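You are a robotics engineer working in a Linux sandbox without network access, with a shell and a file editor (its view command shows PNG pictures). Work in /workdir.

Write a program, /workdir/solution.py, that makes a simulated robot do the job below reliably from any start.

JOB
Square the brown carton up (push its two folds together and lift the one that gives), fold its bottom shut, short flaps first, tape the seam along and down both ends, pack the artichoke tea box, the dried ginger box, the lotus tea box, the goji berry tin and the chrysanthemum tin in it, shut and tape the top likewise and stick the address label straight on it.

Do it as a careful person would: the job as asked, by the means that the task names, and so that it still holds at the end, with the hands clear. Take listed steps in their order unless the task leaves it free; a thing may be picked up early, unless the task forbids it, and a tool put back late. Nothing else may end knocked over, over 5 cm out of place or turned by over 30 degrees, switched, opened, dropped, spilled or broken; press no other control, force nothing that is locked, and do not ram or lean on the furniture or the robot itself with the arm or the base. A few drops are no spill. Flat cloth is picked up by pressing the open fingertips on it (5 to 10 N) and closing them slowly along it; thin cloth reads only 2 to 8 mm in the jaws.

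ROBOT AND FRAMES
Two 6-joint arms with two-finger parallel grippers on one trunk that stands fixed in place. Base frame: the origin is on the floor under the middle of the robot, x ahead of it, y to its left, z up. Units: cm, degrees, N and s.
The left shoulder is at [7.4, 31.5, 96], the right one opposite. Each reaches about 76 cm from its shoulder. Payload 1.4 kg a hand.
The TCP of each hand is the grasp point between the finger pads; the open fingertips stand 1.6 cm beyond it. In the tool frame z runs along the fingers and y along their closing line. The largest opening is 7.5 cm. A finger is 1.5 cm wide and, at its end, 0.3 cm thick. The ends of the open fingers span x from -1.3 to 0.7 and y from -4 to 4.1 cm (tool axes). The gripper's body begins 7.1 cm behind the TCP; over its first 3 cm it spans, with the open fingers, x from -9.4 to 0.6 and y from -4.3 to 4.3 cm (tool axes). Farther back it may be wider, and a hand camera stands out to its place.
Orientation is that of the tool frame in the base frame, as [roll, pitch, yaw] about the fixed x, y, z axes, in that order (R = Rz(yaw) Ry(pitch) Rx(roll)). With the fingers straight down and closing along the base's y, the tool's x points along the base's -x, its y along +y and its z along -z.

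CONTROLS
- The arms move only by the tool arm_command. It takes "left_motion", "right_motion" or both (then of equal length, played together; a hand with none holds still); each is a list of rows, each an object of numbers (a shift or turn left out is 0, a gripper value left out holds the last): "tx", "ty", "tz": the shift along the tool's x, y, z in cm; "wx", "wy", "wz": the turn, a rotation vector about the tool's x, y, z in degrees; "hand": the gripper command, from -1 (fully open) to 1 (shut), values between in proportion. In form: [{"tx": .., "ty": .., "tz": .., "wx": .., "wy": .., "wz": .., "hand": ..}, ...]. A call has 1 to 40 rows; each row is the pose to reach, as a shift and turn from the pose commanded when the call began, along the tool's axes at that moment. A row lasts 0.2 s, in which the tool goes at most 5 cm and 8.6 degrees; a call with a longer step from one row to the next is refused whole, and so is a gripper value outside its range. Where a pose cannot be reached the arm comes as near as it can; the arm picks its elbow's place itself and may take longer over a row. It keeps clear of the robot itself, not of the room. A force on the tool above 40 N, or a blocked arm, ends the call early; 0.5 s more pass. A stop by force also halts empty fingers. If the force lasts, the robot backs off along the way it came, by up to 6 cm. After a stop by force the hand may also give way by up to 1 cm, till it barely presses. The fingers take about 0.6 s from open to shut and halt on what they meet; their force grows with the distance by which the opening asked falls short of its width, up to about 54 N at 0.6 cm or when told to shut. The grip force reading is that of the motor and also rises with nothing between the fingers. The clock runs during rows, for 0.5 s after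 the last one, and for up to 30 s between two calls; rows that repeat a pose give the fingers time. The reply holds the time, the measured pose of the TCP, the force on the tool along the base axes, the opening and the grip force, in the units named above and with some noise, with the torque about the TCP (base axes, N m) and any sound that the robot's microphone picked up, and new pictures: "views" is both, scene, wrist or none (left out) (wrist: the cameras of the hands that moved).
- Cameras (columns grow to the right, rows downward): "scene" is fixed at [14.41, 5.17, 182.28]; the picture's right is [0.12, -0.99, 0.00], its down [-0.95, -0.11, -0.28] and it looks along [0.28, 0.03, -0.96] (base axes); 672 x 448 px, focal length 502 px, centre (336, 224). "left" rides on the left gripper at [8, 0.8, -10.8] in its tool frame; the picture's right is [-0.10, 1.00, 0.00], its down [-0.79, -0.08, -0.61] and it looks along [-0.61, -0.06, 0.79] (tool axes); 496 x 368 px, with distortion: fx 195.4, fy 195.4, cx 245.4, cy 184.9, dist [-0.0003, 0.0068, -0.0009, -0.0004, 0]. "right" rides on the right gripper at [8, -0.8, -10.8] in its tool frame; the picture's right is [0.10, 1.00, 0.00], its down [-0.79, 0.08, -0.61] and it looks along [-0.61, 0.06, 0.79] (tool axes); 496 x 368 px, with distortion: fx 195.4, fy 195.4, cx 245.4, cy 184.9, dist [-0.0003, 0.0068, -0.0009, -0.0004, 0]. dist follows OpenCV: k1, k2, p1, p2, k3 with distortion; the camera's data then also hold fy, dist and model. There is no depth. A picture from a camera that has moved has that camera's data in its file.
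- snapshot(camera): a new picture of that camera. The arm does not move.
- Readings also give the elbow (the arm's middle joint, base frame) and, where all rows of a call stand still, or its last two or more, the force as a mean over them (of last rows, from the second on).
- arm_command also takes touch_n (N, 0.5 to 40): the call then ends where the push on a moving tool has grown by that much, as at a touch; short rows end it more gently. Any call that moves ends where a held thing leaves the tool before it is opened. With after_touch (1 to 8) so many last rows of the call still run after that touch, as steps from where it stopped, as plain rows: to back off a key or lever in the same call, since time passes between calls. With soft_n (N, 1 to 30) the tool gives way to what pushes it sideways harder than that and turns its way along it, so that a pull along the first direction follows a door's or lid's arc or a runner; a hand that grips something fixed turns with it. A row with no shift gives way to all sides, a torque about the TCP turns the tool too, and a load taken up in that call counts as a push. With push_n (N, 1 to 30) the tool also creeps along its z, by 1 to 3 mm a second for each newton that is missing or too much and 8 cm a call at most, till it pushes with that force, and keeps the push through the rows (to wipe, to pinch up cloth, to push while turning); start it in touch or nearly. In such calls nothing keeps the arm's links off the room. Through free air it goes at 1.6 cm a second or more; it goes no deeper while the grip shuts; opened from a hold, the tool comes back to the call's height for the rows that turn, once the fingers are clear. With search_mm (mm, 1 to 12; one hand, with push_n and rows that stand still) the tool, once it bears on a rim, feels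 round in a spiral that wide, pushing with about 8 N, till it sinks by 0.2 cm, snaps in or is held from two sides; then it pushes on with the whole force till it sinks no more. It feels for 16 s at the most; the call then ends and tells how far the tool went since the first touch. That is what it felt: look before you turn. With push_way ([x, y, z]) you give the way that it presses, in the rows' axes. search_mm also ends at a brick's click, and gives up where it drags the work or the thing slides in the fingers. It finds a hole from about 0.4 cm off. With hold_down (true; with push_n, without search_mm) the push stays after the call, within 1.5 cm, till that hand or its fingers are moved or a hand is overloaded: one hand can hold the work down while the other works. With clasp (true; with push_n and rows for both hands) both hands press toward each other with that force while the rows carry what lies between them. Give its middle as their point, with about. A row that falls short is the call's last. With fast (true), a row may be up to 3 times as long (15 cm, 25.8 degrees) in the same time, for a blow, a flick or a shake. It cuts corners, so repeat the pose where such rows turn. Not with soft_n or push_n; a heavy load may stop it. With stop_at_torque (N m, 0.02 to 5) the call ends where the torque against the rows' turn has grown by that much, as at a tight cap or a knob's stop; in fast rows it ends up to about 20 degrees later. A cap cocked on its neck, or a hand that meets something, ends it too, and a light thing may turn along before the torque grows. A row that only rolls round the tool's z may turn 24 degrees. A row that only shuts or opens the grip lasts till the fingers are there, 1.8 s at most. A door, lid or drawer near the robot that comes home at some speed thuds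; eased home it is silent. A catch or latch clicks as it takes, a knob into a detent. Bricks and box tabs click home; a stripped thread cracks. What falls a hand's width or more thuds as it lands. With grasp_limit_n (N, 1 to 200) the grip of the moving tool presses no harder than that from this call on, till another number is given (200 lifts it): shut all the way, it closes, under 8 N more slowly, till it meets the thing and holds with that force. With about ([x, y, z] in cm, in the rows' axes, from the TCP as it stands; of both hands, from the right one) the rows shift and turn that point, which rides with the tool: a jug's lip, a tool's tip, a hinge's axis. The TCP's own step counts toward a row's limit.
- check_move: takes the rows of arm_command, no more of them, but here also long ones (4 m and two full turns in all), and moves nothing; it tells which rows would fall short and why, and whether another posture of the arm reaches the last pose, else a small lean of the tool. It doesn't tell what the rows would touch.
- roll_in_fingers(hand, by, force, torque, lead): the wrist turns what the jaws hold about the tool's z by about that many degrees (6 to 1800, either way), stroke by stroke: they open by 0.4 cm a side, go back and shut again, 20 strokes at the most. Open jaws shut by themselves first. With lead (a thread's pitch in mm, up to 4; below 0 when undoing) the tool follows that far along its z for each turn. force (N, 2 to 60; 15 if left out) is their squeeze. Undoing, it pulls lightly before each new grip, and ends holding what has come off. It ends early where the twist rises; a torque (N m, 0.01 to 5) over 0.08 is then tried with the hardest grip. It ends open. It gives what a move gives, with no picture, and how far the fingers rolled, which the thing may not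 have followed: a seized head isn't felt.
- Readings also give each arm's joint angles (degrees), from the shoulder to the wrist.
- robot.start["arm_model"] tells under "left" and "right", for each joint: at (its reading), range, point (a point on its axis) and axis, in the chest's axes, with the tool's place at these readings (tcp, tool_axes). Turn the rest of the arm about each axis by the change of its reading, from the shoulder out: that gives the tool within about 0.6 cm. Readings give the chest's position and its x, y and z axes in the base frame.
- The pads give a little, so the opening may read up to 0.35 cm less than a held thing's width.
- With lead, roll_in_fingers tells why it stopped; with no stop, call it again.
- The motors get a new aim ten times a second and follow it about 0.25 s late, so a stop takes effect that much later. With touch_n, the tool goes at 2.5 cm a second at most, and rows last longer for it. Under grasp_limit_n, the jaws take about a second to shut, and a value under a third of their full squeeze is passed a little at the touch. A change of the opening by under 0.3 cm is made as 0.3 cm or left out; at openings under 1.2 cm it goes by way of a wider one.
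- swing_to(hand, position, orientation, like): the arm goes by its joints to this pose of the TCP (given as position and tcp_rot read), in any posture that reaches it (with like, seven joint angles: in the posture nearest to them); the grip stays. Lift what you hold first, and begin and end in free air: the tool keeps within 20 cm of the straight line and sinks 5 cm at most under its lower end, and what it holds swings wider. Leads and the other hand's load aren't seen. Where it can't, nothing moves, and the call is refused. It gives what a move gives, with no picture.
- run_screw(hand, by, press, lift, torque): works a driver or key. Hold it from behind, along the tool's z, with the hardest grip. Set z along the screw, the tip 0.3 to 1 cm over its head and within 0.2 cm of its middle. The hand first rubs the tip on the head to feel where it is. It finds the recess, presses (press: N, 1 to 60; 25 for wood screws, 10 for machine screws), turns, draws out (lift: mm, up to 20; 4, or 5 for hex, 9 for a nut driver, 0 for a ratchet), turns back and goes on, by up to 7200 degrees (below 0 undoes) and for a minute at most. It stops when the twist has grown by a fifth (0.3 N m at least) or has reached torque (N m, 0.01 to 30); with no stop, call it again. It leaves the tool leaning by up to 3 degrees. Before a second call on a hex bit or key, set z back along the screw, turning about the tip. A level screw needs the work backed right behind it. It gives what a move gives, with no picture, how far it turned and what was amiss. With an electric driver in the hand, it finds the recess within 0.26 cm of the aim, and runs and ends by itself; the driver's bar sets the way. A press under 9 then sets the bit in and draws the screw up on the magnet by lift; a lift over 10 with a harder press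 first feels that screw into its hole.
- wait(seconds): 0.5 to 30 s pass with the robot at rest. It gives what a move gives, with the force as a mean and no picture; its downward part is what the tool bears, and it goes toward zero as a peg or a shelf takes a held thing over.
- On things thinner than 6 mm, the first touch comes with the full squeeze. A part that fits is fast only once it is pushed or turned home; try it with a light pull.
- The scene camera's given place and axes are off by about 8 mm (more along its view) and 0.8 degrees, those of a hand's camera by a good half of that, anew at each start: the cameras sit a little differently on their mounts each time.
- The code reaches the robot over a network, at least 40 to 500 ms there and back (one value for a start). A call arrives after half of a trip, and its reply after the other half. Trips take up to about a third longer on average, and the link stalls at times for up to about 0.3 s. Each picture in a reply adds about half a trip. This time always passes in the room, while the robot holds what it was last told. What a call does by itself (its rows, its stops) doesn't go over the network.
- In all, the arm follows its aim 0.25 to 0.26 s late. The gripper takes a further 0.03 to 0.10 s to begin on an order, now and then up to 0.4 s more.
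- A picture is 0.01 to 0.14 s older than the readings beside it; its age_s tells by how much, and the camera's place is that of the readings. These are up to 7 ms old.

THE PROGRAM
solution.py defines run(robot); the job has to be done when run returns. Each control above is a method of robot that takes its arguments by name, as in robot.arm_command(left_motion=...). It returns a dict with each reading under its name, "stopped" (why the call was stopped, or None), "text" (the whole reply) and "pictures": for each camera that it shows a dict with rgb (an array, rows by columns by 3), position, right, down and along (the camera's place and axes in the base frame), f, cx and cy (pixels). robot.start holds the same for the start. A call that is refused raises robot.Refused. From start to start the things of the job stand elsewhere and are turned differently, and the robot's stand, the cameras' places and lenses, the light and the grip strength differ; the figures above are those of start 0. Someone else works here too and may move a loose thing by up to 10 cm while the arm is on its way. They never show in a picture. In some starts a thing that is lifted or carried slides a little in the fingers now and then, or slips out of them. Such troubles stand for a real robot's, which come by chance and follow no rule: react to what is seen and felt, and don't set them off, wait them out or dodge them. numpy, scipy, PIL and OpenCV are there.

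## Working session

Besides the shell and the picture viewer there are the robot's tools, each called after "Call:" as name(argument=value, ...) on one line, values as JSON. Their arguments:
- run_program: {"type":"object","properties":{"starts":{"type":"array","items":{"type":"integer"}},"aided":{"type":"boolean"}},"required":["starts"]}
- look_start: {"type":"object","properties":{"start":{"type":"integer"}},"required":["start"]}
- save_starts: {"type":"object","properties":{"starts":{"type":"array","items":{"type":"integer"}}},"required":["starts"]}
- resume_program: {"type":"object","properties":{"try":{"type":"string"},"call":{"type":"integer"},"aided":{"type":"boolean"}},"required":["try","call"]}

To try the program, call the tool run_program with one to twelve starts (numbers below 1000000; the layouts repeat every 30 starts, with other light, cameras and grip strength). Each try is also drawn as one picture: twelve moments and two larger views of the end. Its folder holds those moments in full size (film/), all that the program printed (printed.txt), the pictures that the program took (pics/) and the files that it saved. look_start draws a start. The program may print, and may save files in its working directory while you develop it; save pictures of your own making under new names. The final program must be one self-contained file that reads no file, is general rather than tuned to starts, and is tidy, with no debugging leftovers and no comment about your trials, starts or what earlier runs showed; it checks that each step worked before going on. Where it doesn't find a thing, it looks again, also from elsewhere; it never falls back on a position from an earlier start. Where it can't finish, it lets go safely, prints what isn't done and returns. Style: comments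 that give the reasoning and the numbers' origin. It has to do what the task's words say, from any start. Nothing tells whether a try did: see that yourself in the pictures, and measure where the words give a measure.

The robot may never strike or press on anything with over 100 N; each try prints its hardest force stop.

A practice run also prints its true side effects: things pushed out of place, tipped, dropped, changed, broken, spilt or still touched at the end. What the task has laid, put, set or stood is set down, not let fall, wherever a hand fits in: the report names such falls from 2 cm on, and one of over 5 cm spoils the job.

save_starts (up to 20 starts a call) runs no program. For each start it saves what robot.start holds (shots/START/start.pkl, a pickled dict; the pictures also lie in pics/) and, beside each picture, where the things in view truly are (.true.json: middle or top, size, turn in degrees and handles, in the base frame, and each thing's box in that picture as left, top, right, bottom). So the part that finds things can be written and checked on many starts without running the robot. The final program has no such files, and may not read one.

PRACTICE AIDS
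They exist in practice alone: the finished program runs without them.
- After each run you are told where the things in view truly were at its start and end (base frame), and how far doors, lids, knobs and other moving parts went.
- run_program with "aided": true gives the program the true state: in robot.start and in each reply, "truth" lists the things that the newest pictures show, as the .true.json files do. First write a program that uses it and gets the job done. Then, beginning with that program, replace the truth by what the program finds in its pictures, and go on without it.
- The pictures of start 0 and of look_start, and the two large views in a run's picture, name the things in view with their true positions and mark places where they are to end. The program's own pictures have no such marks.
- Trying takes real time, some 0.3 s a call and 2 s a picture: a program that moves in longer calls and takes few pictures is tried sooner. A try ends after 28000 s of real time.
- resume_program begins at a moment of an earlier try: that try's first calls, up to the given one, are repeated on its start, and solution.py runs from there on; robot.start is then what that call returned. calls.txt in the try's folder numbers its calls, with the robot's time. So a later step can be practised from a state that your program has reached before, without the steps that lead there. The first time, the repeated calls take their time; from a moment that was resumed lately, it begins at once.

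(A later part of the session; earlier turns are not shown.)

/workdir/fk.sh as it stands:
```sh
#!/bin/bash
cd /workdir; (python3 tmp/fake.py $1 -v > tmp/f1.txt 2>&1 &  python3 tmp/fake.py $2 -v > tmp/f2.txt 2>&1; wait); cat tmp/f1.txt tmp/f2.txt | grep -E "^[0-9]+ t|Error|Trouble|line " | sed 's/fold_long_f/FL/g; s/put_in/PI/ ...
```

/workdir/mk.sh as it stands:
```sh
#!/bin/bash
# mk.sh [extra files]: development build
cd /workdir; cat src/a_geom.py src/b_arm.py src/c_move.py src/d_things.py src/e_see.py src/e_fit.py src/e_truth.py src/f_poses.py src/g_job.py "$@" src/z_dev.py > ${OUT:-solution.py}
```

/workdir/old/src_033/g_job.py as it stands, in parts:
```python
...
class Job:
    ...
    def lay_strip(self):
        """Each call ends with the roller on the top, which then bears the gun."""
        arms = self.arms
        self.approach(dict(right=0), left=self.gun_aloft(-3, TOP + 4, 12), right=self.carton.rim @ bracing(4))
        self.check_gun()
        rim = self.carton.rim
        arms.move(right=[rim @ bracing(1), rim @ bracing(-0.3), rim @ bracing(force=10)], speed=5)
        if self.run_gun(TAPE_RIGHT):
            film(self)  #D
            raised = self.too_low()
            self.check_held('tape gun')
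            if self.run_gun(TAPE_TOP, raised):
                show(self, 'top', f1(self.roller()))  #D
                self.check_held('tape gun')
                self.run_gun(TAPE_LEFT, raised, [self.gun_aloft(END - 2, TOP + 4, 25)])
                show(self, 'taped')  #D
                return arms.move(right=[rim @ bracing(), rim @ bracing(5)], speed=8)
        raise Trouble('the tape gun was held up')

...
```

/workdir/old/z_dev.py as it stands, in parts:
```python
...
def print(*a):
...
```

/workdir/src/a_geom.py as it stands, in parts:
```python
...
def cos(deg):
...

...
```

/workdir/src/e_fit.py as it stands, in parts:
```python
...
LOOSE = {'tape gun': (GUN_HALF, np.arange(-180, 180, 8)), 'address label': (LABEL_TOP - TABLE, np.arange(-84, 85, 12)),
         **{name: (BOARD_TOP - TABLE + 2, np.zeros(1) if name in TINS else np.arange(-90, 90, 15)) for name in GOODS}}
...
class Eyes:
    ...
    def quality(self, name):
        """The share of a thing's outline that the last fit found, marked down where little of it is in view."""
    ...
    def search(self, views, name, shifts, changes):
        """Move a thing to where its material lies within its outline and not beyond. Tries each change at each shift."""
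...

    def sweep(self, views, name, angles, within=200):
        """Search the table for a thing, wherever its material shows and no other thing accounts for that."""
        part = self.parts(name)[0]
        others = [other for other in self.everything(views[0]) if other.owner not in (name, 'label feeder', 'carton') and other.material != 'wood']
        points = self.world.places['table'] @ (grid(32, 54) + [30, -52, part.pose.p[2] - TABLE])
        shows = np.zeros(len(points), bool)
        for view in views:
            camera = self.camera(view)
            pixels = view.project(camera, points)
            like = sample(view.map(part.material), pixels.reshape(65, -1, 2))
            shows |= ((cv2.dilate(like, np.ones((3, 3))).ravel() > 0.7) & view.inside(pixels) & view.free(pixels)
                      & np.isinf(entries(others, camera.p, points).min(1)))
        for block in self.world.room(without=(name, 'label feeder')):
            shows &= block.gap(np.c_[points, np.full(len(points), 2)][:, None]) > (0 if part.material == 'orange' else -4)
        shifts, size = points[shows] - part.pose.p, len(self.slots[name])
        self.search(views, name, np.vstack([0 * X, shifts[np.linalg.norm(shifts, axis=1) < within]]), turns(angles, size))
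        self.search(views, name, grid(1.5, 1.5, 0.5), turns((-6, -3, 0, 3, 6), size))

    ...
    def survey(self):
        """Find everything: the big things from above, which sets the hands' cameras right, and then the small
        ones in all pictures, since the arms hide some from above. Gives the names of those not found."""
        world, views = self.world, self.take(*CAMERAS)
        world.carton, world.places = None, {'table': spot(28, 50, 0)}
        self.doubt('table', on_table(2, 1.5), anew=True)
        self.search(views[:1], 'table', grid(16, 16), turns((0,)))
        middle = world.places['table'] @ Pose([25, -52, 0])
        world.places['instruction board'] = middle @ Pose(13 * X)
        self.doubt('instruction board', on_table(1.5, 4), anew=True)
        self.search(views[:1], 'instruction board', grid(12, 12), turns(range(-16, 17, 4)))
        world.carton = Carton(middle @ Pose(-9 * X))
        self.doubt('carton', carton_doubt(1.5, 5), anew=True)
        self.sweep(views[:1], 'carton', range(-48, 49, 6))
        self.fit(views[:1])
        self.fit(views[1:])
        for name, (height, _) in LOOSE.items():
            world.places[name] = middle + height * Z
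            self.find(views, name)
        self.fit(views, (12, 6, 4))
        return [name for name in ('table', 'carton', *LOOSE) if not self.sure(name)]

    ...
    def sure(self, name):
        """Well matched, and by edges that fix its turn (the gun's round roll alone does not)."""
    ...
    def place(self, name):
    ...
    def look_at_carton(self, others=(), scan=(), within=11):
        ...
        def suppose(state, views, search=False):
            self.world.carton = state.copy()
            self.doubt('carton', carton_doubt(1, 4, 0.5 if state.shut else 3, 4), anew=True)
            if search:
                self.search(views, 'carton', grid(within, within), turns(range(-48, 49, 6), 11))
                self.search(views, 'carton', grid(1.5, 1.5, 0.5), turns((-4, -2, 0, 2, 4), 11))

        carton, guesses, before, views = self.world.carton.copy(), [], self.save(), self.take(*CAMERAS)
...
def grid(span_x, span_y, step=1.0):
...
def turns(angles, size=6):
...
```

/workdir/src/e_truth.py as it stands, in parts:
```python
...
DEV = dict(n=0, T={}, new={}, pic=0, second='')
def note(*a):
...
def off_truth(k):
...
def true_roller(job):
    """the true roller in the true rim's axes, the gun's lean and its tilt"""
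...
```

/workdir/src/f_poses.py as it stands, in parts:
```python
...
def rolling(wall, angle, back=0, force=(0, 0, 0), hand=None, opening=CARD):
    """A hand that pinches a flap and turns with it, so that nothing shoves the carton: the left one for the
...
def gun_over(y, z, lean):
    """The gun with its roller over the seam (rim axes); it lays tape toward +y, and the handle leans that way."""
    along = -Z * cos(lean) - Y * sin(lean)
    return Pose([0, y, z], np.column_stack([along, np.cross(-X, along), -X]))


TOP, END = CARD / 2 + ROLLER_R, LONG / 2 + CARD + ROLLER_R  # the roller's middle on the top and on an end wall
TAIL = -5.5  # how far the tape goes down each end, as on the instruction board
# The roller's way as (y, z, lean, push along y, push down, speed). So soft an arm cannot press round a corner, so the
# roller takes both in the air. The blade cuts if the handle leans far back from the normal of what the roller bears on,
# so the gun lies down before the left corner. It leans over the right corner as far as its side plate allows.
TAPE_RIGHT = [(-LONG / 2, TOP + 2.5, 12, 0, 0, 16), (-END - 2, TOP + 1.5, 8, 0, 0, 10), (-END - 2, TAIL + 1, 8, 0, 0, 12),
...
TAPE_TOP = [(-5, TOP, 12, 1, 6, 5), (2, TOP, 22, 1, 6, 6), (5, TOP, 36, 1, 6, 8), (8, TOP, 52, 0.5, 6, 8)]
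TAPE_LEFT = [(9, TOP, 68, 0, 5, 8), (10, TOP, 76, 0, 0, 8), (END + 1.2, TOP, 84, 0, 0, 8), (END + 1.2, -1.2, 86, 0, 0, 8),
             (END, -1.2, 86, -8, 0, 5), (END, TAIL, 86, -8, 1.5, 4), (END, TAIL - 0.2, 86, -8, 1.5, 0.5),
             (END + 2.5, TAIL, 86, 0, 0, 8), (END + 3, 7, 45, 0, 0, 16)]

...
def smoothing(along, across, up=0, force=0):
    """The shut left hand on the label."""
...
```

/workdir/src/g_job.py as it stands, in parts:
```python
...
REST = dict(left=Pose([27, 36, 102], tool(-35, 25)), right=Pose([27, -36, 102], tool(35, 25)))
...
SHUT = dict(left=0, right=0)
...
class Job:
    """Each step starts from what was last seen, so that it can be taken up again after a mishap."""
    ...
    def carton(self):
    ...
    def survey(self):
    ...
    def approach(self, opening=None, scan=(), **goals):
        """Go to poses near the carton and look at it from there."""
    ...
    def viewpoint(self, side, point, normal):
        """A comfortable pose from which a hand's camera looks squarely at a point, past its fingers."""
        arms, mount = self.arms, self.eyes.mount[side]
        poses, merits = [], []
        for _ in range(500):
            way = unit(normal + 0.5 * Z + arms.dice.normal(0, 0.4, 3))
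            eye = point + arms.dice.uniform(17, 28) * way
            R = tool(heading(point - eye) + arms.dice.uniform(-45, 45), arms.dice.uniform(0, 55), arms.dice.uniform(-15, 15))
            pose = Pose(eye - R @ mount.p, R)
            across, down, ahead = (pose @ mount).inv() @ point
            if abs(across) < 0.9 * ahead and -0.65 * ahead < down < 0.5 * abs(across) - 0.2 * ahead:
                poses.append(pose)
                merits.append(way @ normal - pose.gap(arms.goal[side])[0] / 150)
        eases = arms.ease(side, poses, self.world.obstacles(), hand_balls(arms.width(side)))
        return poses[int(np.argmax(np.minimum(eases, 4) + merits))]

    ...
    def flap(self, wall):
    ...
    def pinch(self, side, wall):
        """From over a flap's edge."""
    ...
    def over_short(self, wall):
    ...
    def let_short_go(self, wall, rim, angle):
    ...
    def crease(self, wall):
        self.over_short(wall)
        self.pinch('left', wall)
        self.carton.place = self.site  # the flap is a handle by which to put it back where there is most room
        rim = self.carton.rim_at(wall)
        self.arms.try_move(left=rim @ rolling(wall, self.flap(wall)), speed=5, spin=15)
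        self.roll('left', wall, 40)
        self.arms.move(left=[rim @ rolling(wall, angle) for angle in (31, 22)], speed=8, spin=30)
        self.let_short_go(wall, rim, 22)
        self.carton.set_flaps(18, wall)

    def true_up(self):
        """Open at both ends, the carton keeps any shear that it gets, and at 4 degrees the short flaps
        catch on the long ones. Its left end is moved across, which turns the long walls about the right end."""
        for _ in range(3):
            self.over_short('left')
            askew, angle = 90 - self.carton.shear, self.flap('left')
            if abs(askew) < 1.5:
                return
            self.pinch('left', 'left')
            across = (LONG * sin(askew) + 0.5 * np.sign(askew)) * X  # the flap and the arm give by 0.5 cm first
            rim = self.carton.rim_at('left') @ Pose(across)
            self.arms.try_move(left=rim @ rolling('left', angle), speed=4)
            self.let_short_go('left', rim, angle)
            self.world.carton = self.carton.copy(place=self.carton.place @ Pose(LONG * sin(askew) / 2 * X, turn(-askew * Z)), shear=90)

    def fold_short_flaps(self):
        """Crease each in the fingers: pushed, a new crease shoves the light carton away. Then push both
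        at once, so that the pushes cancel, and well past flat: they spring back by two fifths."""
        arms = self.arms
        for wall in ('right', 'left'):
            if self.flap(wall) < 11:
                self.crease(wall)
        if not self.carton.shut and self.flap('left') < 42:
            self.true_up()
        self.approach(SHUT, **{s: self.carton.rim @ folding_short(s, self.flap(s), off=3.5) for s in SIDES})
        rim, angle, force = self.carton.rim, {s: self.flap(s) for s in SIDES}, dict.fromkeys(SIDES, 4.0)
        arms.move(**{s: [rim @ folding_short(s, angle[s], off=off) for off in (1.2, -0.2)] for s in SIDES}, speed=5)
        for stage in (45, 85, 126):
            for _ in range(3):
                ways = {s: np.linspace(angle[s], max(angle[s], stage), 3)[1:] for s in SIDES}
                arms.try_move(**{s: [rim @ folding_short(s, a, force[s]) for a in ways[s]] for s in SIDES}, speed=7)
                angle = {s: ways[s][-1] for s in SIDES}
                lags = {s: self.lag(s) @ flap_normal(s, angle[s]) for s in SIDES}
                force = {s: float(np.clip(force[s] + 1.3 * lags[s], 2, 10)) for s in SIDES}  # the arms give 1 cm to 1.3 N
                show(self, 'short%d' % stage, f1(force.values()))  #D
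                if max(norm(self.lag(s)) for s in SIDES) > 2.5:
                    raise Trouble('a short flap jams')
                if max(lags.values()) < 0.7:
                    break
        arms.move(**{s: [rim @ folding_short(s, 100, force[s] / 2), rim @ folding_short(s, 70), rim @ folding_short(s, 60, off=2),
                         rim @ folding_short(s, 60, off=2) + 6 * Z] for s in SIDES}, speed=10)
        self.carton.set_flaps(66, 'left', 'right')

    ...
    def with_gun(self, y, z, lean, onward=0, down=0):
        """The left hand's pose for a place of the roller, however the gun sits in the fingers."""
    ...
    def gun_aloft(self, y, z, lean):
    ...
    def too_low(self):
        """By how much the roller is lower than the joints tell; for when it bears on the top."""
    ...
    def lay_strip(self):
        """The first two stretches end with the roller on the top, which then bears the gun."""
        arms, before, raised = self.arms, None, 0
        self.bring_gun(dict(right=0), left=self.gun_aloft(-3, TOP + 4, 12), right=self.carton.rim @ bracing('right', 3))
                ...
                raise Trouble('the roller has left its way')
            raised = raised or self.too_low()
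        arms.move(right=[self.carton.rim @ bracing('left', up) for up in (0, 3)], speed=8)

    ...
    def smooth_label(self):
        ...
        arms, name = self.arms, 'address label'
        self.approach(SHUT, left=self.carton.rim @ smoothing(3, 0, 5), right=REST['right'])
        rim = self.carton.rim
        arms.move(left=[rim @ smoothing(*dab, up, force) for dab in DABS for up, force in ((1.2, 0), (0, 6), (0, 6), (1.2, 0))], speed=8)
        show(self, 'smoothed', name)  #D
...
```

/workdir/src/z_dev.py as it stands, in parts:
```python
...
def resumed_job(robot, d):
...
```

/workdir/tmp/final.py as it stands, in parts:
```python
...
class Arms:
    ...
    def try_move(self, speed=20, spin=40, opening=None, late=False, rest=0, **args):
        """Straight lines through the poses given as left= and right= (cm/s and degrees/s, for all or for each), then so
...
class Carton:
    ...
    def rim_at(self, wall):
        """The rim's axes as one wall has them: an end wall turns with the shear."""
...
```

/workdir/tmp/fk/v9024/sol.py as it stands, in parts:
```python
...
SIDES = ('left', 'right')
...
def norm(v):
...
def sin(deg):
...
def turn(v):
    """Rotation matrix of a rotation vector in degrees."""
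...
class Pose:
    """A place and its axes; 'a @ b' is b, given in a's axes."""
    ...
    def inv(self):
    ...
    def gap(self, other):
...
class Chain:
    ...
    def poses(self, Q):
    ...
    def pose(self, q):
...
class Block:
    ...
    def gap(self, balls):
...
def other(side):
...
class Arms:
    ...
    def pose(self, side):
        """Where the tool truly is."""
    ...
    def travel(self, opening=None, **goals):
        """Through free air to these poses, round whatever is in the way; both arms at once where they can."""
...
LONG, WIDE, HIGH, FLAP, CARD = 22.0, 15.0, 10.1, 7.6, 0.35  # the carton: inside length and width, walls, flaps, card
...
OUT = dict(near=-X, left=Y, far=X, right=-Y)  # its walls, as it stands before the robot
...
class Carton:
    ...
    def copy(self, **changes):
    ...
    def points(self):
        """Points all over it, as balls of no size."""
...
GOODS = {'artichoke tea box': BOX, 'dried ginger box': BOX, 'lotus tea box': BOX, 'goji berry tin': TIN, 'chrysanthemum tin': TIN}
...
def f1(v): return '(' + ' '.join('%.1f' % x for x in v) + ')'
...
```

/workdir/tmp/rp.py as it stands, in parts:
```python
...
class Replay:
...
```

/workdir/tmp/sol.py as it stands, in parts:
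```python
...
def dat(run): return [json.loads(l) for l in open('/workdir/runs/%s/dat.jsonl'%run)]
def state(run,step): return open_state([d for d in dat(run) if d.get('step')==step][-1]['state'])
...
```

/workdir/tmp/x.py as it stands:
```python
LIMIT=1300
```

```bash
cd /workdir; cp -r src old/src_039; python3 - <<'E'
import re
def sub(f,a,b):
    s=open(f).read(); assert s.count(a)==1,(f,a,s.count(a)); open(f,'w').write(s.replace(a,b))
P,G,F='src/f_poses.py','src/g_job.py','src/e_fit.py'
sub(P,"""# roller takes both in the air. The blade cuts if the handle leans far back from the normal of what the roller bears on,
# so the gun lies down before the left corner. It leans over the right corner as far as its side plate allows.""",
"""# roller takes both in the air. With the handle 5 degrees back from the normal of what the roller bears on, the tape is cut or
# not laid, so the gun lies down past level for the left end. It leans over the right corner as far as its side plate allows.""")
sub(P,"""TAPE_LEFT = [(9, TOP, 68, 0, 5, 8), (10, TOP, 76, 0, 0, 8), (END + 1.2, TOP, 84, 0, 0, 8), (END + 1.2, -1.2, 86, 0, 0, 8),
             (END, -1.2, 86, -8, 0, 5), (END, TAIL, 86, -8, 1.5, 4), (END, TAIL - 0.2, 86, -8, 1.5, 0.5),
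             (END + 2.5, TAIL, 86, 0, 0, 8), (END + 3, 7, 45, 0, 0, 16)]""",
"""TAPE_LEFT = [(9, TOP, 68, 0, 5, 8), (10, TOP, 78, 0, 0, 8), (END + 1.2, TOP, 90, 0, 0, 8), (END + 1.2, -1.6, 94, 0, 0, 8),
             (END, -1.6, 94, -6.5, 0, 5), (END, TAIL + 0.4, 92, -6.5, 1.5, 4), (END, TAIL + 0.2, 92, -6.5, 1.5, 0.5),
             (END + 2, TAIL + 0.7, 90, 0, 0, 8), (END + 3, 7, 45, 0, 0, 16)]""")
sub(G,"raised = raised or self.too_low()","raised = self.too_low()")
sub(G,"return poses[int(np.argmax(np.minimum(eases, 4) + merits))]","return poses[int(np.argmax(np.minimum(eases, 2.5) + merits))]")
sub(G,"merits.append(way @ normal - pose","merits.append(2.5 * way @ normal - pose")
sub(G,"""        self.approach(SHUT, left=self.carton.rim @ smoothing(3, 0, 5), right=REST['right'])
        rim = self.carton.rim
""","""        rim = self.carton.rim
        arms.travel(SHUT, left=rim @ smoothing(3, 0, 5), right=REST['right'])
""")
sub(G,'''        catch on the long ones. Its left end is moved across, which turns the long walls about the right end."""
        for _ in range(3):
            self.over_short('left')
            askew, angle = 90 - self.carton.shear, self.flap('left')
            if abs(askew) < 1.5:
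                return
            self.pinch('left', 'left')
            across = (LONG * sin(askew) + 0.5 * np.sign(askew)) * X  # the flap and the arm give by 0.5 cm first
            rim = self.carton.rim_at('left') @ Pose(across)
            self.arms.try_move(left=rim @ rolling('left', angle), speed=4)
            self.let_short_go('left', rim, angle)
            self.world.carton = self.carton.copy(place=self.carton.place @ Pose(LONG * sin(askew) / 2 * X, turn(-askew * Z)), shear=90)
''','''        catch on the long ones. One end is moved across, which turns the long walls about the other."""
        wall = 'left'
        for _ in range(3):
            self.over_short(wall)
            if abs(self.carton.shear - 90) < 1.5:
                return
            was, wall = wall, min(SIDES, key=lambda wall: self.trued(wall).gap(self.site)[0])
            if wall != was:
                self.over_short(wall)
            angle, askew = self.flap(wall), (90 - self.carton.shear) * OUT[wall][1]
            self.pinch('left', wall)
            rim = self.carton.rim_at(wall) @ Pose((LONG * sin(askew) + 0.5 * np.sign(askew)) * X)  # the flap and the arm give by 0.5 cm first
            self.arms.try_move(left=rim @ rolling(wall, angle), speed=4)
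            self.let_short_go(wall, rim, angle)
            self.world.carton = self.carton.copy(place=self.trued(wall), shear=90)

    def trued(self, wall):
        """Where the carton will stand once this end has been moved across."""
        askew = 90 - self.carton.shear
        return self.carton.place @ Pose(OUT[wall][1] * LONG / 2 * sin(askew) * X, turn(-askew * Z))
''')
sub(G,"""            if self.flap(wall) < 11:
                self.crease(wall)""","""            if self.flap(wall) < 11 or self.flap(wall) < 42 and self.carton.place.gap(self.site)[0] > 2.5:
                self.crease(wall)""")
sub(F,"""        self.sweep(views[:1], 'carton', range(-48, 49, 6))
""","""        self.search_carton(views[:1], 16, 32)
""")
sub(F,"""                self.search(views, 'carton', grid(within, within), turns(range(-48, 49, 6), 11))
                self.search(views, 'carton', grid(1.5, 1.5, 0.5), turns((-4, -2, 0, 2, 4), 11))
""","""                self.search_carton(views, within, within)
""")
sub(F,'''    def sweep(self, views''','''    def search_carton(self, views, span_x, span_y):
        self.search(views, 'carton', grid(span_x, span_y), turns(range(-48, 49, 6), 11))
        self.search(views, 'carton', grid(1.5, 1.5, 0.5), turns((-4, -2, 0, 2, 4), 11))

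    def sweep(self, views''')
sub(F,"""        shifts, size = points[shows] - part.pose.p, len(self.slots[name])
        self.search(views, name, np.vstack([0 * X, shifts[np.linalg.norm(shifts, axis=1) < within]]), turns(angles, size))
        self.search(views, name, grid(1.5, 1.5, 0.5), turns((-6, -3, 0, 3, 6), size))""",
"""        shifts = points[shows] - part.pose.p
        self.search(views, name, np.vstack([0 * X, shifts[np.linalg.norm(shifts, axis=1) < within]]), turns(angles))
        self.search(views, name, grid(1.5, 1.5, 0.5), turns((-6, -3, 0, 3, 6)))""")
E
cat > tmp/t.py <<'E'
exec(open('/workdir/tmp/sol.py').read()); exec(open('/workdir/tmp/rp.py').read())
import time
runs=sorted(x.split('/')[-1] for x in glob.glob('/workdir/runs/03[789]_*') if os.path.exists(x+'/pics/000_scene.png') and any(d.get('step')==0 for d in dat(x.split('/')[-1])))
for run in runs[int(sys.argv[1])::2]:
    t0=time.process_time(); st=state(run,0); job=resumed_job(Replay(run,st['n'],6),st); job.arms.travel(SHUT,**REST)
    m=job.eyes.survey(); e=job.eyes
    print(run,m,'t%.0f'%(time.process_time()-t0),*['%s %.2f'%(k[:5],e.quality(k)) for k in ('table','instruction board','carton','tape gun','address label')],'min good %.2f'%min(e.quality(k) for k in GOODS),off_truth(job.carton),f1((job.world.places['table'].inv()@job.carton.place.p)[:2]),flush=True)
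E
cat tmp/both.sh; (python3 tmp/t.py 0 > tmp/o0.txt 2>&1 & python3 tmp/t.py 1 > tmp/o1.txt 2>&1; wait); cat tmp/o0.txt tmp/o1.txt
```

```text
#!/bin/bash
cd /workdir; f=$1; shift; (python3 tmp/$f 0 "$@" > tmp/c0.txt 2>&1 & python3 tmp/$f 1 "$@" > tmp/c1.txt 2>&1; wait); cat tmp/c0.txt tmp/c1.txt | grep -v "^replay" | cut -c1-150 | head -${N:-60}
037_start62 [] t4 table 0.92 instr 0.85 carto 0.78 tape  0.88 addre 0.90 min good 0.80 D(-0.2 -0.3 -0.2) t0 (17.0 -54.0)
037_start78 [] t4 table 0.77 instr 0.79 carto 0.78 tape  0.91 addre 0.89 min good 0.79 D(-1.0 -0.3 0.3) t0 (14.3 -56.0)
038_start78 [] t4 table 0.76 instr 0.79 carto 0.78 tape  0.90 addre 0.88 min good 0.77 D(-1.0 -0.3 0.3) t0 (14.3 -56.0)
039_start102 [] t4 table 0.77 instr 0.81 carto 0.77 tape  0.89 addre 0.89 min good 0.77 D(-1.2 0.0 -0.0) t0 (17.0 -54.0)
039_start105 [] t4 table 0.81 instr 0.83 carto 0.79 tape  0.91 addre 0.91 min good 0.76 D(-0.3 0.2 -0.2) t0 (15.6 -54.6)
039_start109 [] t4 table 0.77 instr 0.84 carto 0.81 tape  0.88 addre 0.90 min good 0.80 D(-0.5 0.6 0.8) t0 (12.9 -54.9)
039_start91 [] t4 table 0.88 instr 0.79 carto 0.78 tape  0.85 addre 0.91 min good 0.83 D(0.1 0.3 0.0) t0 (13.9 -55.4)
039_start93 [] t4 table 0.81 instr 0.79 carto 0.75 tape  0.88 addre 0.89 min good 0.80 D(0.0 -0.1 0.4) t0 (16.9 -53.9)
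039_start98 [] t4 table 0.80 instr 0.87 carto 0.76 tape  0.89 addre 0.91 min good 0.81 D(-0.3 0.1 0.6) t0 (17.0 -54.1)
037_start73 [] t4 table 0.91 instr 0.86 carto 0.79 tape  0.90 addre 0.90 min good 0.84 D(-0.6 0.2 -0.3) t0 (12.7 -55.1)
037_start81 [] t4 table 0.78 instr 0.85 carto 0.80 tape  0.88 addre 0.92 min good 0.79 D(-0.6 0.4 0.5) t0 (17.3 -55.8)
039_start100 [] t4 table 0.78 instr 0.85 carto 0.73 tape  0.89 addre 0.89 min good 0.78 D(-0.5 0.0 0.3) t0 (17.0 -54.1)
039_start104 [] t4 table 0.80 instr 0.93 carto 0.74 tape  0.89 addre 0.90 min good 0.81 D(0.1 0.5 0.4) t0 (11.8 -55.5)
039_start108 [] t4 table 0.76 instr 0.90 carto 0.78 tape  0.84 addre 0.90 min good 0.69 D(-0.5 -0.3 0.1) t0 (14.3 -55.9)
039_start110 [] t4 table 0.86 instr 0.70 carto 0.79 tape  0.87 addre 0.88 min good 0.77 D(-0.9 0.3 0.4) t0 (15.8 -57.8)
039_start92 [] t4 table 0.93 instr 0.85 carto 0.80 tape  0.90 addre 0.89 min good 0.77 D(-0.2 -0.2 -0.5) t0 (16.9 -54.0)
039_start97 [] t4 table 0.91 instr 0.82 carto 0.82 tape  0.91 addre 0.93 min good 0.87 D(-0.3 -0.5 -0.0) t0 (12.0 -54.5)
```

```bash
cd /workdir; python3 - <<'E'
def sub(f,a,b):
    s=open(f).read(); assert s.count(a)==1,(f,a,s.count(a)); open(f,'w').write(s.replace(a,b))
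F='src/e_fit.py'
sub(F,"""        return [name for name in ('table', 'carton', *LOOSE) if not self.sure(name)]""",
"""        # All else is built on the table and the carton, so more is asked of them.
        return [name for name in ('table', 'carton') if self.quality(name) < 0.58] + [name for name in LOOSE if not self.sure(name)]""")
E
./mk.sh tmp/x.py; time ./fk.sh 0:8 8:16 200
```

```text
0 t743 E 3.0 3.0 1.0 1.0 1.9 1.0 1.0 G 0.8 1.8 0.9 1.5 1.6 5.7 run_gun:arms=1.2 brace:arms=1.2 reach_for:l.11x11x6=0.3 reach_for:l.8x5x4=0.4 approachT:l.j4=3.8 reach_forT:l.j4=3.7 PI:l.5x5x4=-0.4 stic
1 t742 E 1.6 1.7 1.0 1.0 1.9 1.0 1.0 G 0.6 2.0 0.9 2.1 1.7 1.3 run_gun:arms=1.2 brace:arms=1.2 reach_for:l.11x11x6=0.1 reach_for:l.8x5x4=0.4 approachT:l.j4=3.9 PI:l.5x5x4=-0.4 stick_label:arms=2.3
2 t731 E 2.8 1.7 1.0 1.0 1.9 1.0 1.0 G 0.9 0.1 2.4 1.5 3.3 4.4 drag_into_p:r.11x8x0=0.5 run_gun:arms=1.2 brace:arms=1.2 reach_forT:l.carton=0.9 reach_for:l.11x11x6=0.1 PI:l.11x11x6=0.1 stick_label:arm
3 t741 E 2.8 1.8 1.0 1.0 1.9 1.0 1.0 G 0.7 2.1 1.0 2.2 1.5 4.3 drag_into_p:r.11x8x0=0.0 run_gun:arms=1.2 brace:arms=1.2 reach_for:l.11x11x6=0.2 reach_for:l.8x5x4=0.5 approachT:l.j4=4.0 PI:l.5x5x4=-0.4
4 t729 E 0.8 0.8 1.0 1.0 1.4 0.1 1.0 G 0.7 1.0 1.0 2.2 1.4 2.0 PF:l.11x11x6=-0.0 run_gun:arms=1.2 brace:arms=1.2 reach_for:l.11x11x6=0.2 reach_for:l.8x5x4=0.2 approachT:l.j4=3.9 PI:l.5x5x4=-0.4 pinch:
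5 t741 E 1.8 1.9 1.0 1.0 1.9 1.0 1.0 G 0.5 2.1 1.0 2.2 1.5 5.1 run_gun:arms=1.2 brace:arms=1.2 reach_for:l.11x11x6=0.0 reach_for:l.8x5x4=0.5 PI:l.5x5x4=-0.4 stick_label:arms=2.2
6 t741 E 1.6 0.7 1.0 1.0 1.5 0.1 1.0 G 0.7 2.5 0.9 2.2 1.6 3.1 run_gun:arms=1.2 brace:arms=1.2 reach_for:l.11x11x6=0.2 reach_for:l.8x5x4=0.4 PI:l.5x5x4=-0.4 run_gun:l.j4=0.5 run_gun:l.18x20x8=0.0 stic
7 t730 E 0.2 0.7 1.0 1.0 1.2 0.1 1.0 G 0.7 1.5 1.0 2.2 1.6 2.6 approachT:r.24x84x5=0.2 PF:l.11x11x6=-0.1 PF:r.24x84x5=0.2 PF:r.11x8x0=-0.4 PF:r.12x12x8=-0.7 overbend:l.11x11x6=-0.1 overbend:l.5x5x4=0.
8 t744 E 2.9 3.0 1.0 1.0 1.9 1.0 1.0 G 0.5 1.8 1.0 1.9 1.8 5.9 run_gun:arms=1.2 brace:arms=1.2 reach_for:l.11x11x6=0.0 approachT:l.j4=3.8 reach_forT:l.j4=3.8 PI:l.5x5x4=-0.4 stick_label:arms=2.3
9 t743 E 2.8 3.0 1.0 1.0 1.9 1.0 1.0 G 0.7 1.7 1.0 2.2 1.5 5.9 run_gun:arms=1.2 brace:arms=1.2 reach_for:l.11x11x6=0.2 reach_for:l.8x5x4=0.5 approachT:l.j4=3.7 PI:l.5x5x4=-0.4 stick_label:arms=2.3
10 t742 E 3.0 3.0 1.0 1.0 1.9 1.0 1.0 G 0.5 1.8 1.0 1.9 1.8 5.2 run_gun:arms=1.2 brace:arms=1.2 reach_for:l.11x11x6=0.0 approachT:l.j4=3.8 reach_forT:l.j4=3.8 PI:l.5x5x4=-0.4 stick_label:arms=2.2
11 t744 E 2.2 3.0 1.0 1.0 1.9 1.0 1.0 G 0.5 2.0 1.0 2.5 1.8 5.4 run_gun:arms=1.2 brace:arms=1.2 reach_for:l.11x11x6=-0.0 reach_for:l.8x5x4=0.5 approachT:l.j4=3.8 PI:l.5x5x4=-0.4 stick_label:arms=2.3
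12 t743 E 3.0 3.0 1.0 1.0 1.9 1.0 1.0 G 0.7 1.7 1.0 2.2 1.5 6.4 run_gun:arms=1.2 brace:arms=1.2 reach_for:l.11x11x6=0.2 reach_for:l.8x5x4=0.5 approachT:l.j4=3.7 PI:l.5x5x4=-0.5 stick_label:arms=2.3
13 t730 E 1.5 0.6 1.0 1.0 1.1 0.3 1.0 G 0.6 1.8 1.0 2.2 1.4 3.3 run_gun:arms=1.2 brace:arms=1.2 reach_for:l.11x11x6=0.1 reach_for:l.8x5x4=0.4 PI:l.5x5x4=-0.4 run_gun:l.j4=2.2 run_gun:l.18x20x8=0.1 sti
14 t742 E 3.0 3.0 1.0 1.0 1.9 1.0 1.0 G 0.5 1.8 1.0 1.9 1.8 5.8 run_gun:arms=1.2 brace:arms=1.2 reach_for:l.11x11x6=0.0 approachT:l.j4=3.9 reach_forT:l.j4=3.8 PI:l.5x5x4=-0.4 stick_label:arms=2.3
15 t731 E 1.5 1.9 1.0 1.0 1.9 1.0 1.0 G 0.6 1.5 1.0 2.2 1.5 5.1 run_gun:arms=1.2 brace:arms=1.2 reach_for:l.11x11x6=0.1 reach_for:l.8x5x4=0.5 reach_forT:l.j4=3.8 PI:l.5x5x4=-0.4 stick_label:arms=2.2
real	1m22.530s
user	2m39.468s
sys	0m2.932s
```

```bash
cd /workdir; time ./fk.sh 16:23 23:30 200
```

```text
16 t743 E 3.0 3.0 1.0 1.0 1.9 1.0 1.0 G 0.5 2.0 1.0 2.5 1.8 5.0 run_gun:arms=1.2 brace:arms=1.2 reach_for:l.11x11x6=-0.0 reach_for:l.8x5x4=0.5 PI:l.5x5x4=-0.4 stick_label:arms=2.3
17 t732 E 0.9 1.7 1.0 1.0 1.7 0.8 1.0 G 0.4 1.7 1.0 2.2 1.6 4.4 PF:l.11x11x6=-0.0 run_gun:arms=1.2 brace:arms=1.2 reach_for:l.11x11x6=-0.1 reach_for:l.8x5x4=0.5 approachT:l.j4=3.9 PI:l.5x5x4=-0.4 stic
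18 t765 E 2.4 2.9 1.0 1.0 2.5 1.0 1.0 G 0.5 1.6 1.0 1.4 -1.2 1.9 4.0 run_gun:arms=1.2 brace:arms=1.2 reach_for:l.11x11x6=0.0 approachT:l.j4=3.7 draw_nearer:l.8x5x4=-1.5 PI:l.5x5x4=-0.4 stick_label:arm
19 t729 E 2.7 3.0 1.0 1.0 1.8 1.0 1.0 G 0.8 1.7 1.0 2.0 1.7 2.9 run_gun:arms=1.2 brace:arms=1.2 reach_for:l.11x11x6=0.3 reach_for:l.8x5x4=0.4 approachT:l.j4=3.8 PI:l.5x5x4=-0.3 stick_label:arms=2.3
20 t742 E 2.1 1.8 1.0 1.0 1.9 1.0 1.0 G 0.7 2.1 0.9 2.1 1.5 5.1 run_gun:arms=1.2 brace:arms=1.2 reach_for:l.11x11x6=0.2 reach_for:l.8x5x4=0.4 approachT:l.j4=3.9 PI:l.5x5x4=-0.3 stick_label:arms=2.3
21 t739 E 0.8 0.7 1.0 1.0 1.2 0.3 1.0 G 0.5 2.1 1.0 2.2 1.6 1.4 PF:l.11x11x6=0.0 PF:r.11x8x0=0.4 run_gun:arms=1.2 brace:arms=1.2 reach_for:l.11x11x6=0.0 reach_for:l.8x5x4=0.5 approachT:l.j4=3.9 PI:l.5
22 t743 E 3.0 2.0 1.0 1.0 1.8 1.0 1.0 G 0.7 2.5 0.9 1.6 1.5 3.5 surveyT:l.j4=2.8 drag_into_p:r.11x8x0=-0.2 run_gun:arms=1.2 brace:arms=1.2 reach_for:l.11x11x6=0.2 reach_for:l.8x5x4=0.4 approachT:l.j4=
23 t742 E 2.0 1.7 1.0 1.0 1.9 1.0 1.0 G 0.5 1.6 0.9 2.1 1.5 4.6 run_gun:arms=1.2 brace:arms=1.2 reach_for:l.11x11x6=-0.0 reach_for:l.8x5x4=0.4 approachT:l.j4=3.7 reach_forT:l.carton=1.0 PI:l.5x5x4=-0.
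24 t743 E 3.0 3.0 1.0 1.0 1.9 1.0 1.0 G 0.9 2.0 1.0 2.5 1.5 4.6 run_gun:arms=1.2 brace:arms=1.2 reach_for:l.8x5x4=0.4 reach_forT:l.j4=3.7 PI:l.5x5x4=-0.3 stick_label:arms=2.3
25 t744 E 2.9 3.0 1.0 1.0 1.9 1.0 1.0 G 0.7 1.7 1.0 2.2 1.5 3.3 run_gun:arms=1.2 brace:arms=1.2 reach_for:l.11x11x6=0.2 reach_for:l.8x5x4=0.5 approachT:l.j4=3.7 PI:l.5x5x4=-0.5 stick_label:arms=2.3
26 t743 E 3.0 3.0 1.0 1.0 1.9 1.0 1.0 G 0.7 1.7 1.0 2.2 1.5 5.8 run_gun:arms=1.2 brace:arms=1.2 reach_for:l.11x11x6=0.2 reach_for:l.8x5x4=0.5 reach_forT:l.j4=4.0 approachT:l.j4=3.7 PI:l.5x5x4=-0.4 sti
27 t743 E 3.0 3.0 1.0 1.0 1.9 1.0 1.0 G 0.7 1.7 1.0 2.2 1.5 5.8 run_gun:arms=1.2 brace:arms=1.2 reach_for:l.11x11x6=0.2 reach_for:l.8x5x4=0.5 approachT:l.j4=3.7 PI:l.5x5x4=-0.4 stick_label:arms=2.3
28 t743 E 3.0 3.0 1.0 1.0 1.9 1.0 1.0 G 0.7 1.7 1.0 2.2 1.5 5.8 run_gun:arms=1.2 brace:arms=1.2 reach_for:l.11x11x6=0.2 reach_for:l.8x5x4=0.5 approachT:l.j4=3.7 PI:l.5x5x4=-0.5 stick_label:arms=2.3
29 t743 E 3.0 3.0 1.0 1.0 1.9 1.0 1.0 G 0.7 1.7 1.0 2.2 1.5 5.8 run_gun:arms=1.2 brace:arms=1.2 reach_for:l.11x11x6=0.2 reach_for:l.8x5x4=0.5 reach_forT:l.j4=3.9 approachT:l.j4=3.7 PI:l.5x5x4=-0.4 sti
real	1m14.886s
user	2m21.719s
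sys	0m2.857s
```

```bash
cd /workdir; python3 - <<'E'
def sub(f,a,b):
    s=open(f).read(); assert s.count(a)==1,(f,a,s.count(a)); open(f,'w').write(s.replace(a,b))
P='src/f_poses.py'
sub(P,'''    """The gun with its roller over the seam (rim axes); it lays tape toward +y, and the handle leans that way."""
    along = -Z * cos(lean) - Y * sin(lean)
    return Pose([0, y, z], np.column_stack([along, np.cross(-X, along), -X]))''',
'''    """The gun with its roller over the seam (rim axes); it lays tape toward +y, and the handle leans that way.
    Once level it also rolls a little, which keeps the hand off the table and the wrist off its stop."""
    along = -Z * cos(lean) - Y * sin(lean)
    return Pose([0, y, z], turn(7 * (lean >= 90) * Y) @ np.column_stack([along, np.cross(-X, along), -X]))''')
E
./mk.sh tmp/x.py; ./fk.sh 4,6,7 13,21,17 900 | sed -E 's/ (reach_for|approach|PF|PI|brace|stick_label|overbend|pinch)T?:[^ ]*//g'
cat > tmp/e1.py <<'E'
_run_gun = Job.run_gun
def run_gun(self, stations, raised=0):
    if stations is not TAPE_LEFT:
        r = _run_gun(self, stations, raised); note(DEV['n'], 'st', true_roller(self), 'raised %.1f' % raised); return r
    for ks in ((0,1,2,3),(4,),(5,6),(7,8)):
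        S = [stations[k] for k in ks]
        ok = self.arms.try_move(left=[self.with_gun(y, z + raised, lean, onward, down) for y, z, lean, onward, down, speed in S], speed=[s[-1] for s in S])
        note(DEV['n'], 'st%d' % ks[-1], f1(S[-1][:3]), true_roller(self), ok, 'raised %.1f' % raised)
    return self.arms.try_move(left=self.gun_aloft(END - 2, TOP + 4, 25), speed=16)
Job.run_gun = run_gun
ATTEMPTS = 1
E
(cat tmp/r.py tmp/e1.py; echo "_steps=Job.steps
Job.steps=lambda s:[(n,f) for k,(n,f) in enumerate(_steps(s))][:5 if DEV['n']<200 else 14]") > tmp/r2.py; ./mk.sh tmp/r2.py
```

```text
4 t728 E 0.8 0.8 1.0 1.0 1.4 1.0 1.0 G 0.7 1.7 1.0 2.2 1.4 2.0 run_gun:arms=1.2
6 t741 E 1.6 0.7 1.0 0.9 1.5 1.0 1.0 G 0.7 2.5 0.9 2.2 1.6 3.1 run_gun:arms=1.2
7 t738 E 0.2 0.7 1.0 1.0 1.4 1.0 1.0 G 0.7 1.9 1.0 2.2 1.6 2.6 run_gun:arms=1.2
13 t740 E 1.5 0.6 1.0 1.0 1.4 1.0 1.0 G 0.7 2.0 1.0 2.2 1.4 3.3 run_gun:arms=1.2
21 t739 E 0.8 0.7 1.0 1.0 1.4 1.0 1.0 G 0.5 2.0 1.0 2.2 1.6 1.4 run_gun:arms=1.2
17 t730 E 0.9 1.7 1.0 1.0 1.7 1.0 0.9 G 0.4 1.7 1.0 2.2 1.8 4.4 run_gun:arms=1.2
```

Call:
resume_program(try="039_start104", call=128, aided=true)

```text
start 104: the program ran to its end; ended at 368 s after 47 calls; force stops 0; side effects: none; picture: runs/043_start104/film.png
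truly, at the start (base frame, cm): brown carton middle [41.4, 4.5, 74.2], turned -88.0 degrees; artichoke tea box middle [65.0, 36.5, 76.8], turned -90.0 degrees; brown carton inside top [36.9, 4.4, 81.8], turned -88.0 degrees; dried ginger box middle [57.6, 36.5, 76.8], turned -90.0 degrees; lotus tea box middle [50.2, 36.5, 76.8], turned -90.0 degrees; goji berry tin middle [62.8, 25.7, 76.8], turned -90.0 degrees; chrysanthemum tin middle [52.8, 25.7, 76.8], turned -90.0 degrees; address label middle [55.2, -31.3, 81.5], turned -78.0 degrees; red tape gun middle [39.3, 34.0, 76.9], turned -90.0 degrees; brown carton back bottom flap middle [33.1, -10.8, 75.1], turned to 0.0 degrees (shut 90.0, open 0.0); brown carton front bottom flap middle [32.5, 4.2, 74.2], turned to 0.0 degrees (shut 90.0, open 0.0); brown carton left bottom flap middle [32.8, 7.7, 74.8], turned to 0.0 degrees (shut 90.0, open 0.0); brown carton back wall middle [42.0, -10.4, 75.1], turned to 178.0 degrees (shut 90.0, open 0.0); brown carton left wall middle [41.3, 8.0, 74.8], turned to 2.0 degrees (shut 90.0, open 0.0); herb order board middle [57.8, 31.5, 74.4], turned -90.0 degrees; brown carton back top flap middle [50.8, -10.1, 75.1], turned to 0.0 degrees (shut 90.0, open 0.0)
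truly, at the end (base frame, cm): brown carton middle [40.4, 3.9, 86.6], turned -128.0 degrees; artichoke tea box middle [65.0, 36.5, 76.8], turned -90.0 degrees; brown carton inside top [46.4, -0.8, 91.1], turned -128.0 degrees; dried ginger box middle [57.6, 36.5, 76.8], turned -90.0 degrees; lotus tea box middle [50.2, 36.5, 76.8], turned -90.0 degrees; goji berry tin middle [62.8, 25.7, 76.8], turned -90.0 degrees; chrysanthemum tin middle [52.8, 25.7, 76.8], turned -90.0 degrees; address label middle [55.2, -31.3, 81.5], turned -78.0 degrees; red tape gun middle [39.5, 34.6, 76.9], turned -89.0 degrees; brown carton right wall middle [39.4, -9.8, 86.6], turned to 88.0 degrees (shut 90.0, open 0.0); brown carton right bottom flap middle [41.8, -6.9, 91.3], turned to 89.9 degrees (shut 90.0, open 0.0); brown carton right top flap middle [39.4, -9.8, 78.2], turned to -0.0 degrees (shut 90.0, open 0.0); label feeder middle [57.8, -30.7, 77.7], turned -78.0 degrees; brown carton back bottom flap middle [49.2, -3.6, 91.7], turned to 90.2 degrees (shut 90.0, open 0.0); brown carton front bottom flap middle [43.4, 1.6, 91.7], turned to 90.2 degrees (shut 90.0, open 0.0); brown carton back wall middle [52.2, -6.0, 86.6], turned to 92.0 degrees (shut 90.0, open 0.0)
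truly, parts that move: brown carton back bottom flap turns from 90 (shut) to 0 (open) degrees: 0 at the start, 0 to 90.2 on the way, 90.2 at the end; brown carton front bottom flap turns from 90 (shut) to 0 (open) degrees: 0 at the start, 0 to 90.3 on the way, 90.2 at the end; brown carton left bottom flap turns from 90 (shut) to 0 (open) degrees: 0 at the start, 0 to 90 on the way, 89.9 at the end; brown carton back wall turns from 90 (shut) to 0 (open) degrees: 178 at the start, 92 to 178 on the way, 92 at the end; brown carton left wall turns from 90 (shut) to 0 (open) degrees: 2 at the start, 2 to 88 on the way, 88 at the end; brown carton back top flap turns from 90 (shut) to 0 (open) degrees: 0 at the start, 0 to 0 on the way, 0 at the end; brown carton right bottom flap turns from 90 (shut) to 0 (open) degrees: 90 at the start, 89.9 to 90 on the way, 89.9 at the end; brown carton right wall turns from 90 (shut) to 0 (open) degrees: 88 at the start, 88 to 88 on the way, 88 at the end
```

Call:
resume_program(try="039_start92", call=128, aided=true)

```text
start 92: the program ran to its end; ended at 320 s after 52 calls; force stops 0; side effects: none; picture: runs/044_start92/film.png
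truly, at the start (base frame, cm): brown carton middle [41.8, 1.0, 74.2], turned -90.0 degrees; artichoke tea box middle [49.6, 37.0, 76.8], turned -5.0 degrees; brown carton inside top [37.3, 1.0, 81.8], turned -90.0 degrees; dried ginger box middle [49.0, 29.6, 76.8], turned -5.0 degrees; lotus tea box middle [48.4, 22.2, 76.8], turned -5.0 degrees; goji berry tin middle [60.2, 33.9, 76.8], turned -5.0 degrees; chrysanthemum tin middle [59.4, 23.9, 76.8], turned -5.0 degrees; address label middle [52.7, -31.5, 81.5], turned -90.0 degrees; brown carton right bottom flap middle [33.3, -17.5, 74.4], turned to -0.0 degrees (shut 90.0, open 0.0); label feeder middle [55.3, -31.5, 77.7], turned -90.0 degrees; brown carton right wall middle [41.8, -17.5, 74.4], turned to 2.0 degrees (shut 90.0, open 0.0); brown carton back bottom flap middle [32.9, -14.0, 75.1], turned to 0.0 degrees (shut 90.0, open 0.0); water cooler cool paddle middle [59.4, 59.5, 80.1], turned to -0.0 degrees (shut 0.0, open 22.0); brown carton back wall middle [41.8, -14.0, 75.1], turned to 178.0 degrees (shut 90.0, open 0.0); red tape gun middle [34.3, 29.0, 76.9], turned -90.0 degrees; brown carton back top flap middle [50.7, -14.0, 75.1], turned to 0.0 degrees (shut 90.0, open 0.0)
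truly, at the end (base frame, cm): brown carton middle [39.0, 4.6, 86.6], turned -129.0 degrees; artichoke tea box middle [49.6, 37.0, 76.8], turned -5.0 degrees; brown carton inside top [45.0, -0.2, 91.1], turned -129.0 degrees; dried ginger box middle [49.0, 29.6, 76.8], turned -5.0 degrees; lotus tea box middle [48.4, 22.2, 76.8], turned -5.0 degrees; goji berry tin middle [60.2, 33.9, 76.8], turned -5.0 degrees; chrysanthemum tin middle [59.4, 23.9, 76.8], turned -5.0 degrees; address label middle [52.7, -31.5, 81.5], turned -90.0 degrees; brown carton left bottom flap middle [49.5, 5.4, 91.3], turned to 89.8 degrees (shut 90.0, open 0.0); brown carton left wall middle [52.0, 8.3, 86.6], turned to 88.6 degrees (shut 90.0, open 0.0); brown carton back bottom flap middle [47.7, -3.0, 91.7], turned to 90.1 degrees (shut 90.0, open 0.0); brown carton left top flap middle [51.9, 8.2, 78.2], turned to 1.0 degrees (shut 90.0, open 0.0); brown carton front bottom flap middle [42.0, 2.2, 91.7], turned to 89.9 degrees (shut 90.0, open 0.0); brown carton back wall middle [50.7, -5.4, 86.6], turned to 91.4 degrees (shut 90.0, open 0.0); carton leaflet middle [72.8, -7.5, 87.3], turned -90.0 degrees; brown carton right bottom flap middle [40.2, -6.1, 91.3], turned to 89.8 degrees (shut 90.0, open 0.0)
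truly, parts that move: brown carton right bottom flap turns from 90 (shut) to 0 (open) degrees: -0 at the start, -0 to 90 on the way, 89.8 at the end; brown carton right wall turns from 90 (shut) to 0 (open) degrees: 2 at the start, 2 to 88.6 on the way, 88.6 at the end; brown carton back bottom flap turns from 90 (shut) to 0 (open) degrees: 0 at the start, 0 to 90.3 on the way, 90.1 at the end; water cooler cool paddle turns from 0 (shut) to 22 (open) degrees: -0 at the start, -0 to -0 on the way, -0 at the end; brown carton back wall turns from 90 (shut) to 0 (open) degrees: 178 at the start, 91.4 to 178 on the way, 91.4 at the end; brown carton back top flap turns from 90 (shut) to 0 (open) degrees: 0 at the start, 0 to 0.1 on the way, 0.1 at the end; brown carton front bottom flap turns from 90 (shut) to 0 (open) degrees: 90.3 at the start, 89.9 to 90.3 on the way, 89.9 at the end; brown carton left bottom flap turns from 90 (shut) to 0 (open) degrees: 90 at the start, 89.7 to 90 on the way, 89.8 at the end
```

Call:
resume_program(try="039_start98", call=404, aided=true)

```text
start 98: the program ran to its end; ended at 742 s after 53 calls; force stops 0; side effects: none; picture: runs/045_start98/film.png
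truly, at the start (base frame, cm): brown carton middle [46.8, 6.0, 74.2], turned -90.0 degrees; artichoke tea box middle [65.0, 36.5, 76.8], turned -90.0 degrees; brown carton inside top [42.3, 6.0, 81.8], turned -90.0 degrees; dried ginger box middle [57.6, 36.5, 76.8], turned -90.0 degrees; lotus tea box middle [50.2, 36.5, 76.8], turned -90.0 degrees; goji berry tin middle [62.8, 25.7, 76.8], turned -90.0 degrees; chrysanthemum tin middle [52.8, 25.7, 76.8], turned -90.0 degrees; address label middle [56.0, -27.0, 81.5], turned -74.0 degrees; brown carton right bottom flap middle [38.3, -12.5, 74.4], turned to -0.0 degrees (shut 90.0, open 0.0); label feeder middle [58.5, -26.3, 77.7], turned -74.0 degrees; brown carton back bottom flap middle [37.9, -9.0, 75.1], turned to 0.0 degrees (shut 90.0, open 0.0); brown carton right wall middle [46.8, -12.5, 74.4], turned to 2.0 degrees (shut 90.0, open 0.0); red tape gun middle [39.3, 34.0, 76.9], turned -90.0 degrees; brown carton back wall middle [46.8, -9.0, 75.1], turned to 178.0 degrees (shut 90.0, open 0.0); brown carton back top flap middle [55.7, -9.0, 75.1], turned to 0.0 degrees (shut 90.0, open 0.0)
truly, at the end (base frame, cm): brown carton middle [50.0, 0.9, 79.2], turned -125.0 degrees; address label middle [56.0, -27.0, 81.5], turned -74.0 degrees; red tape gun middle [39.7, 34.5, 76.9], turned -90.0 degrees; brown carton back top flap middle [40.5, 7.4, 84.3], turned to 90.3 degrees (shut 90.0, open 0.0); brown carton back wall middle [37.3, 9.6, 79.2], turned to 90.6 degrees (shut 90.0, open 0.0); brown carton left top flap middle [47.9, 11.3, 83.9], turned to 90.0 degrees (shut 90.0, open 0.0); brown carton left wall middle [50.1, 14.4, 79.2], turned to 89.4 degrees (shut 90.0, open 0.0); brown carton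 right wall middle [37.3, -3.9, 79.2], turned to 89.4 degrees (shut 90.0, open 0.0); label feeder middle [58.5, -26.3, 77.7], turned -74.0 degrees; herb order board middle [57.8, 31.5, 74.4], turned -90.0 degrees; brown carton right top flap middle [39.4, -0.8, 83.9], turned to 90.0 degrees (shut 90.0, open 0.0); brown carton front top flap middle [46.9, 3.1, 84.3], turned to 90.3 degrees (shut 90.0, open 0.0); brown carton left bottom flap middle [47.9, 11.3, 74.5], turned to 89.7 degrees (shut 90.0, open 0.0)
truly, parts that move: brown carton right bottom flap turns from 90 (shut) to 0 (open) degrees: -0 at the start, -0 to 130.5 on the way, 89.7 at the end; brown carton back bottom flap turns from 90 (shut) to 0 (open) degrees: 0 at the start, -20.6 to 90.3 on the way, 90 at the end; brown carton right wall turns from 90 (shut) to 0 (open) degrees: 2 at the start, 2 to 135 on the way, 89.4 at the end; brown carton back wall turns from 90 (shut) to 0 (open) degrees: 178 at the start, 45 to 178 on the way, 90.6 at the end; brown carton back top flap turns from 90 (shut) to 0 (open) degrees: 0 at the start, -1 to 90.3 on the way, 90.3 at the end; brown carton left bottom flap turns from 90 (shut) to 0 (open) degrees: 0 at the start, 0 to 124.2 on the way, 89.7 at the end; brown carton front bottom flap turns from 90 (shut) to 0 (open) degrees: 0 at the start, -0.7 to 90.3 on the way, 90 at the end; brown carton left wall turns from 90 (shut) to 0 (open) degrees: 2 at the start, 2 to 135 on the way, 89.4 at the end
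```

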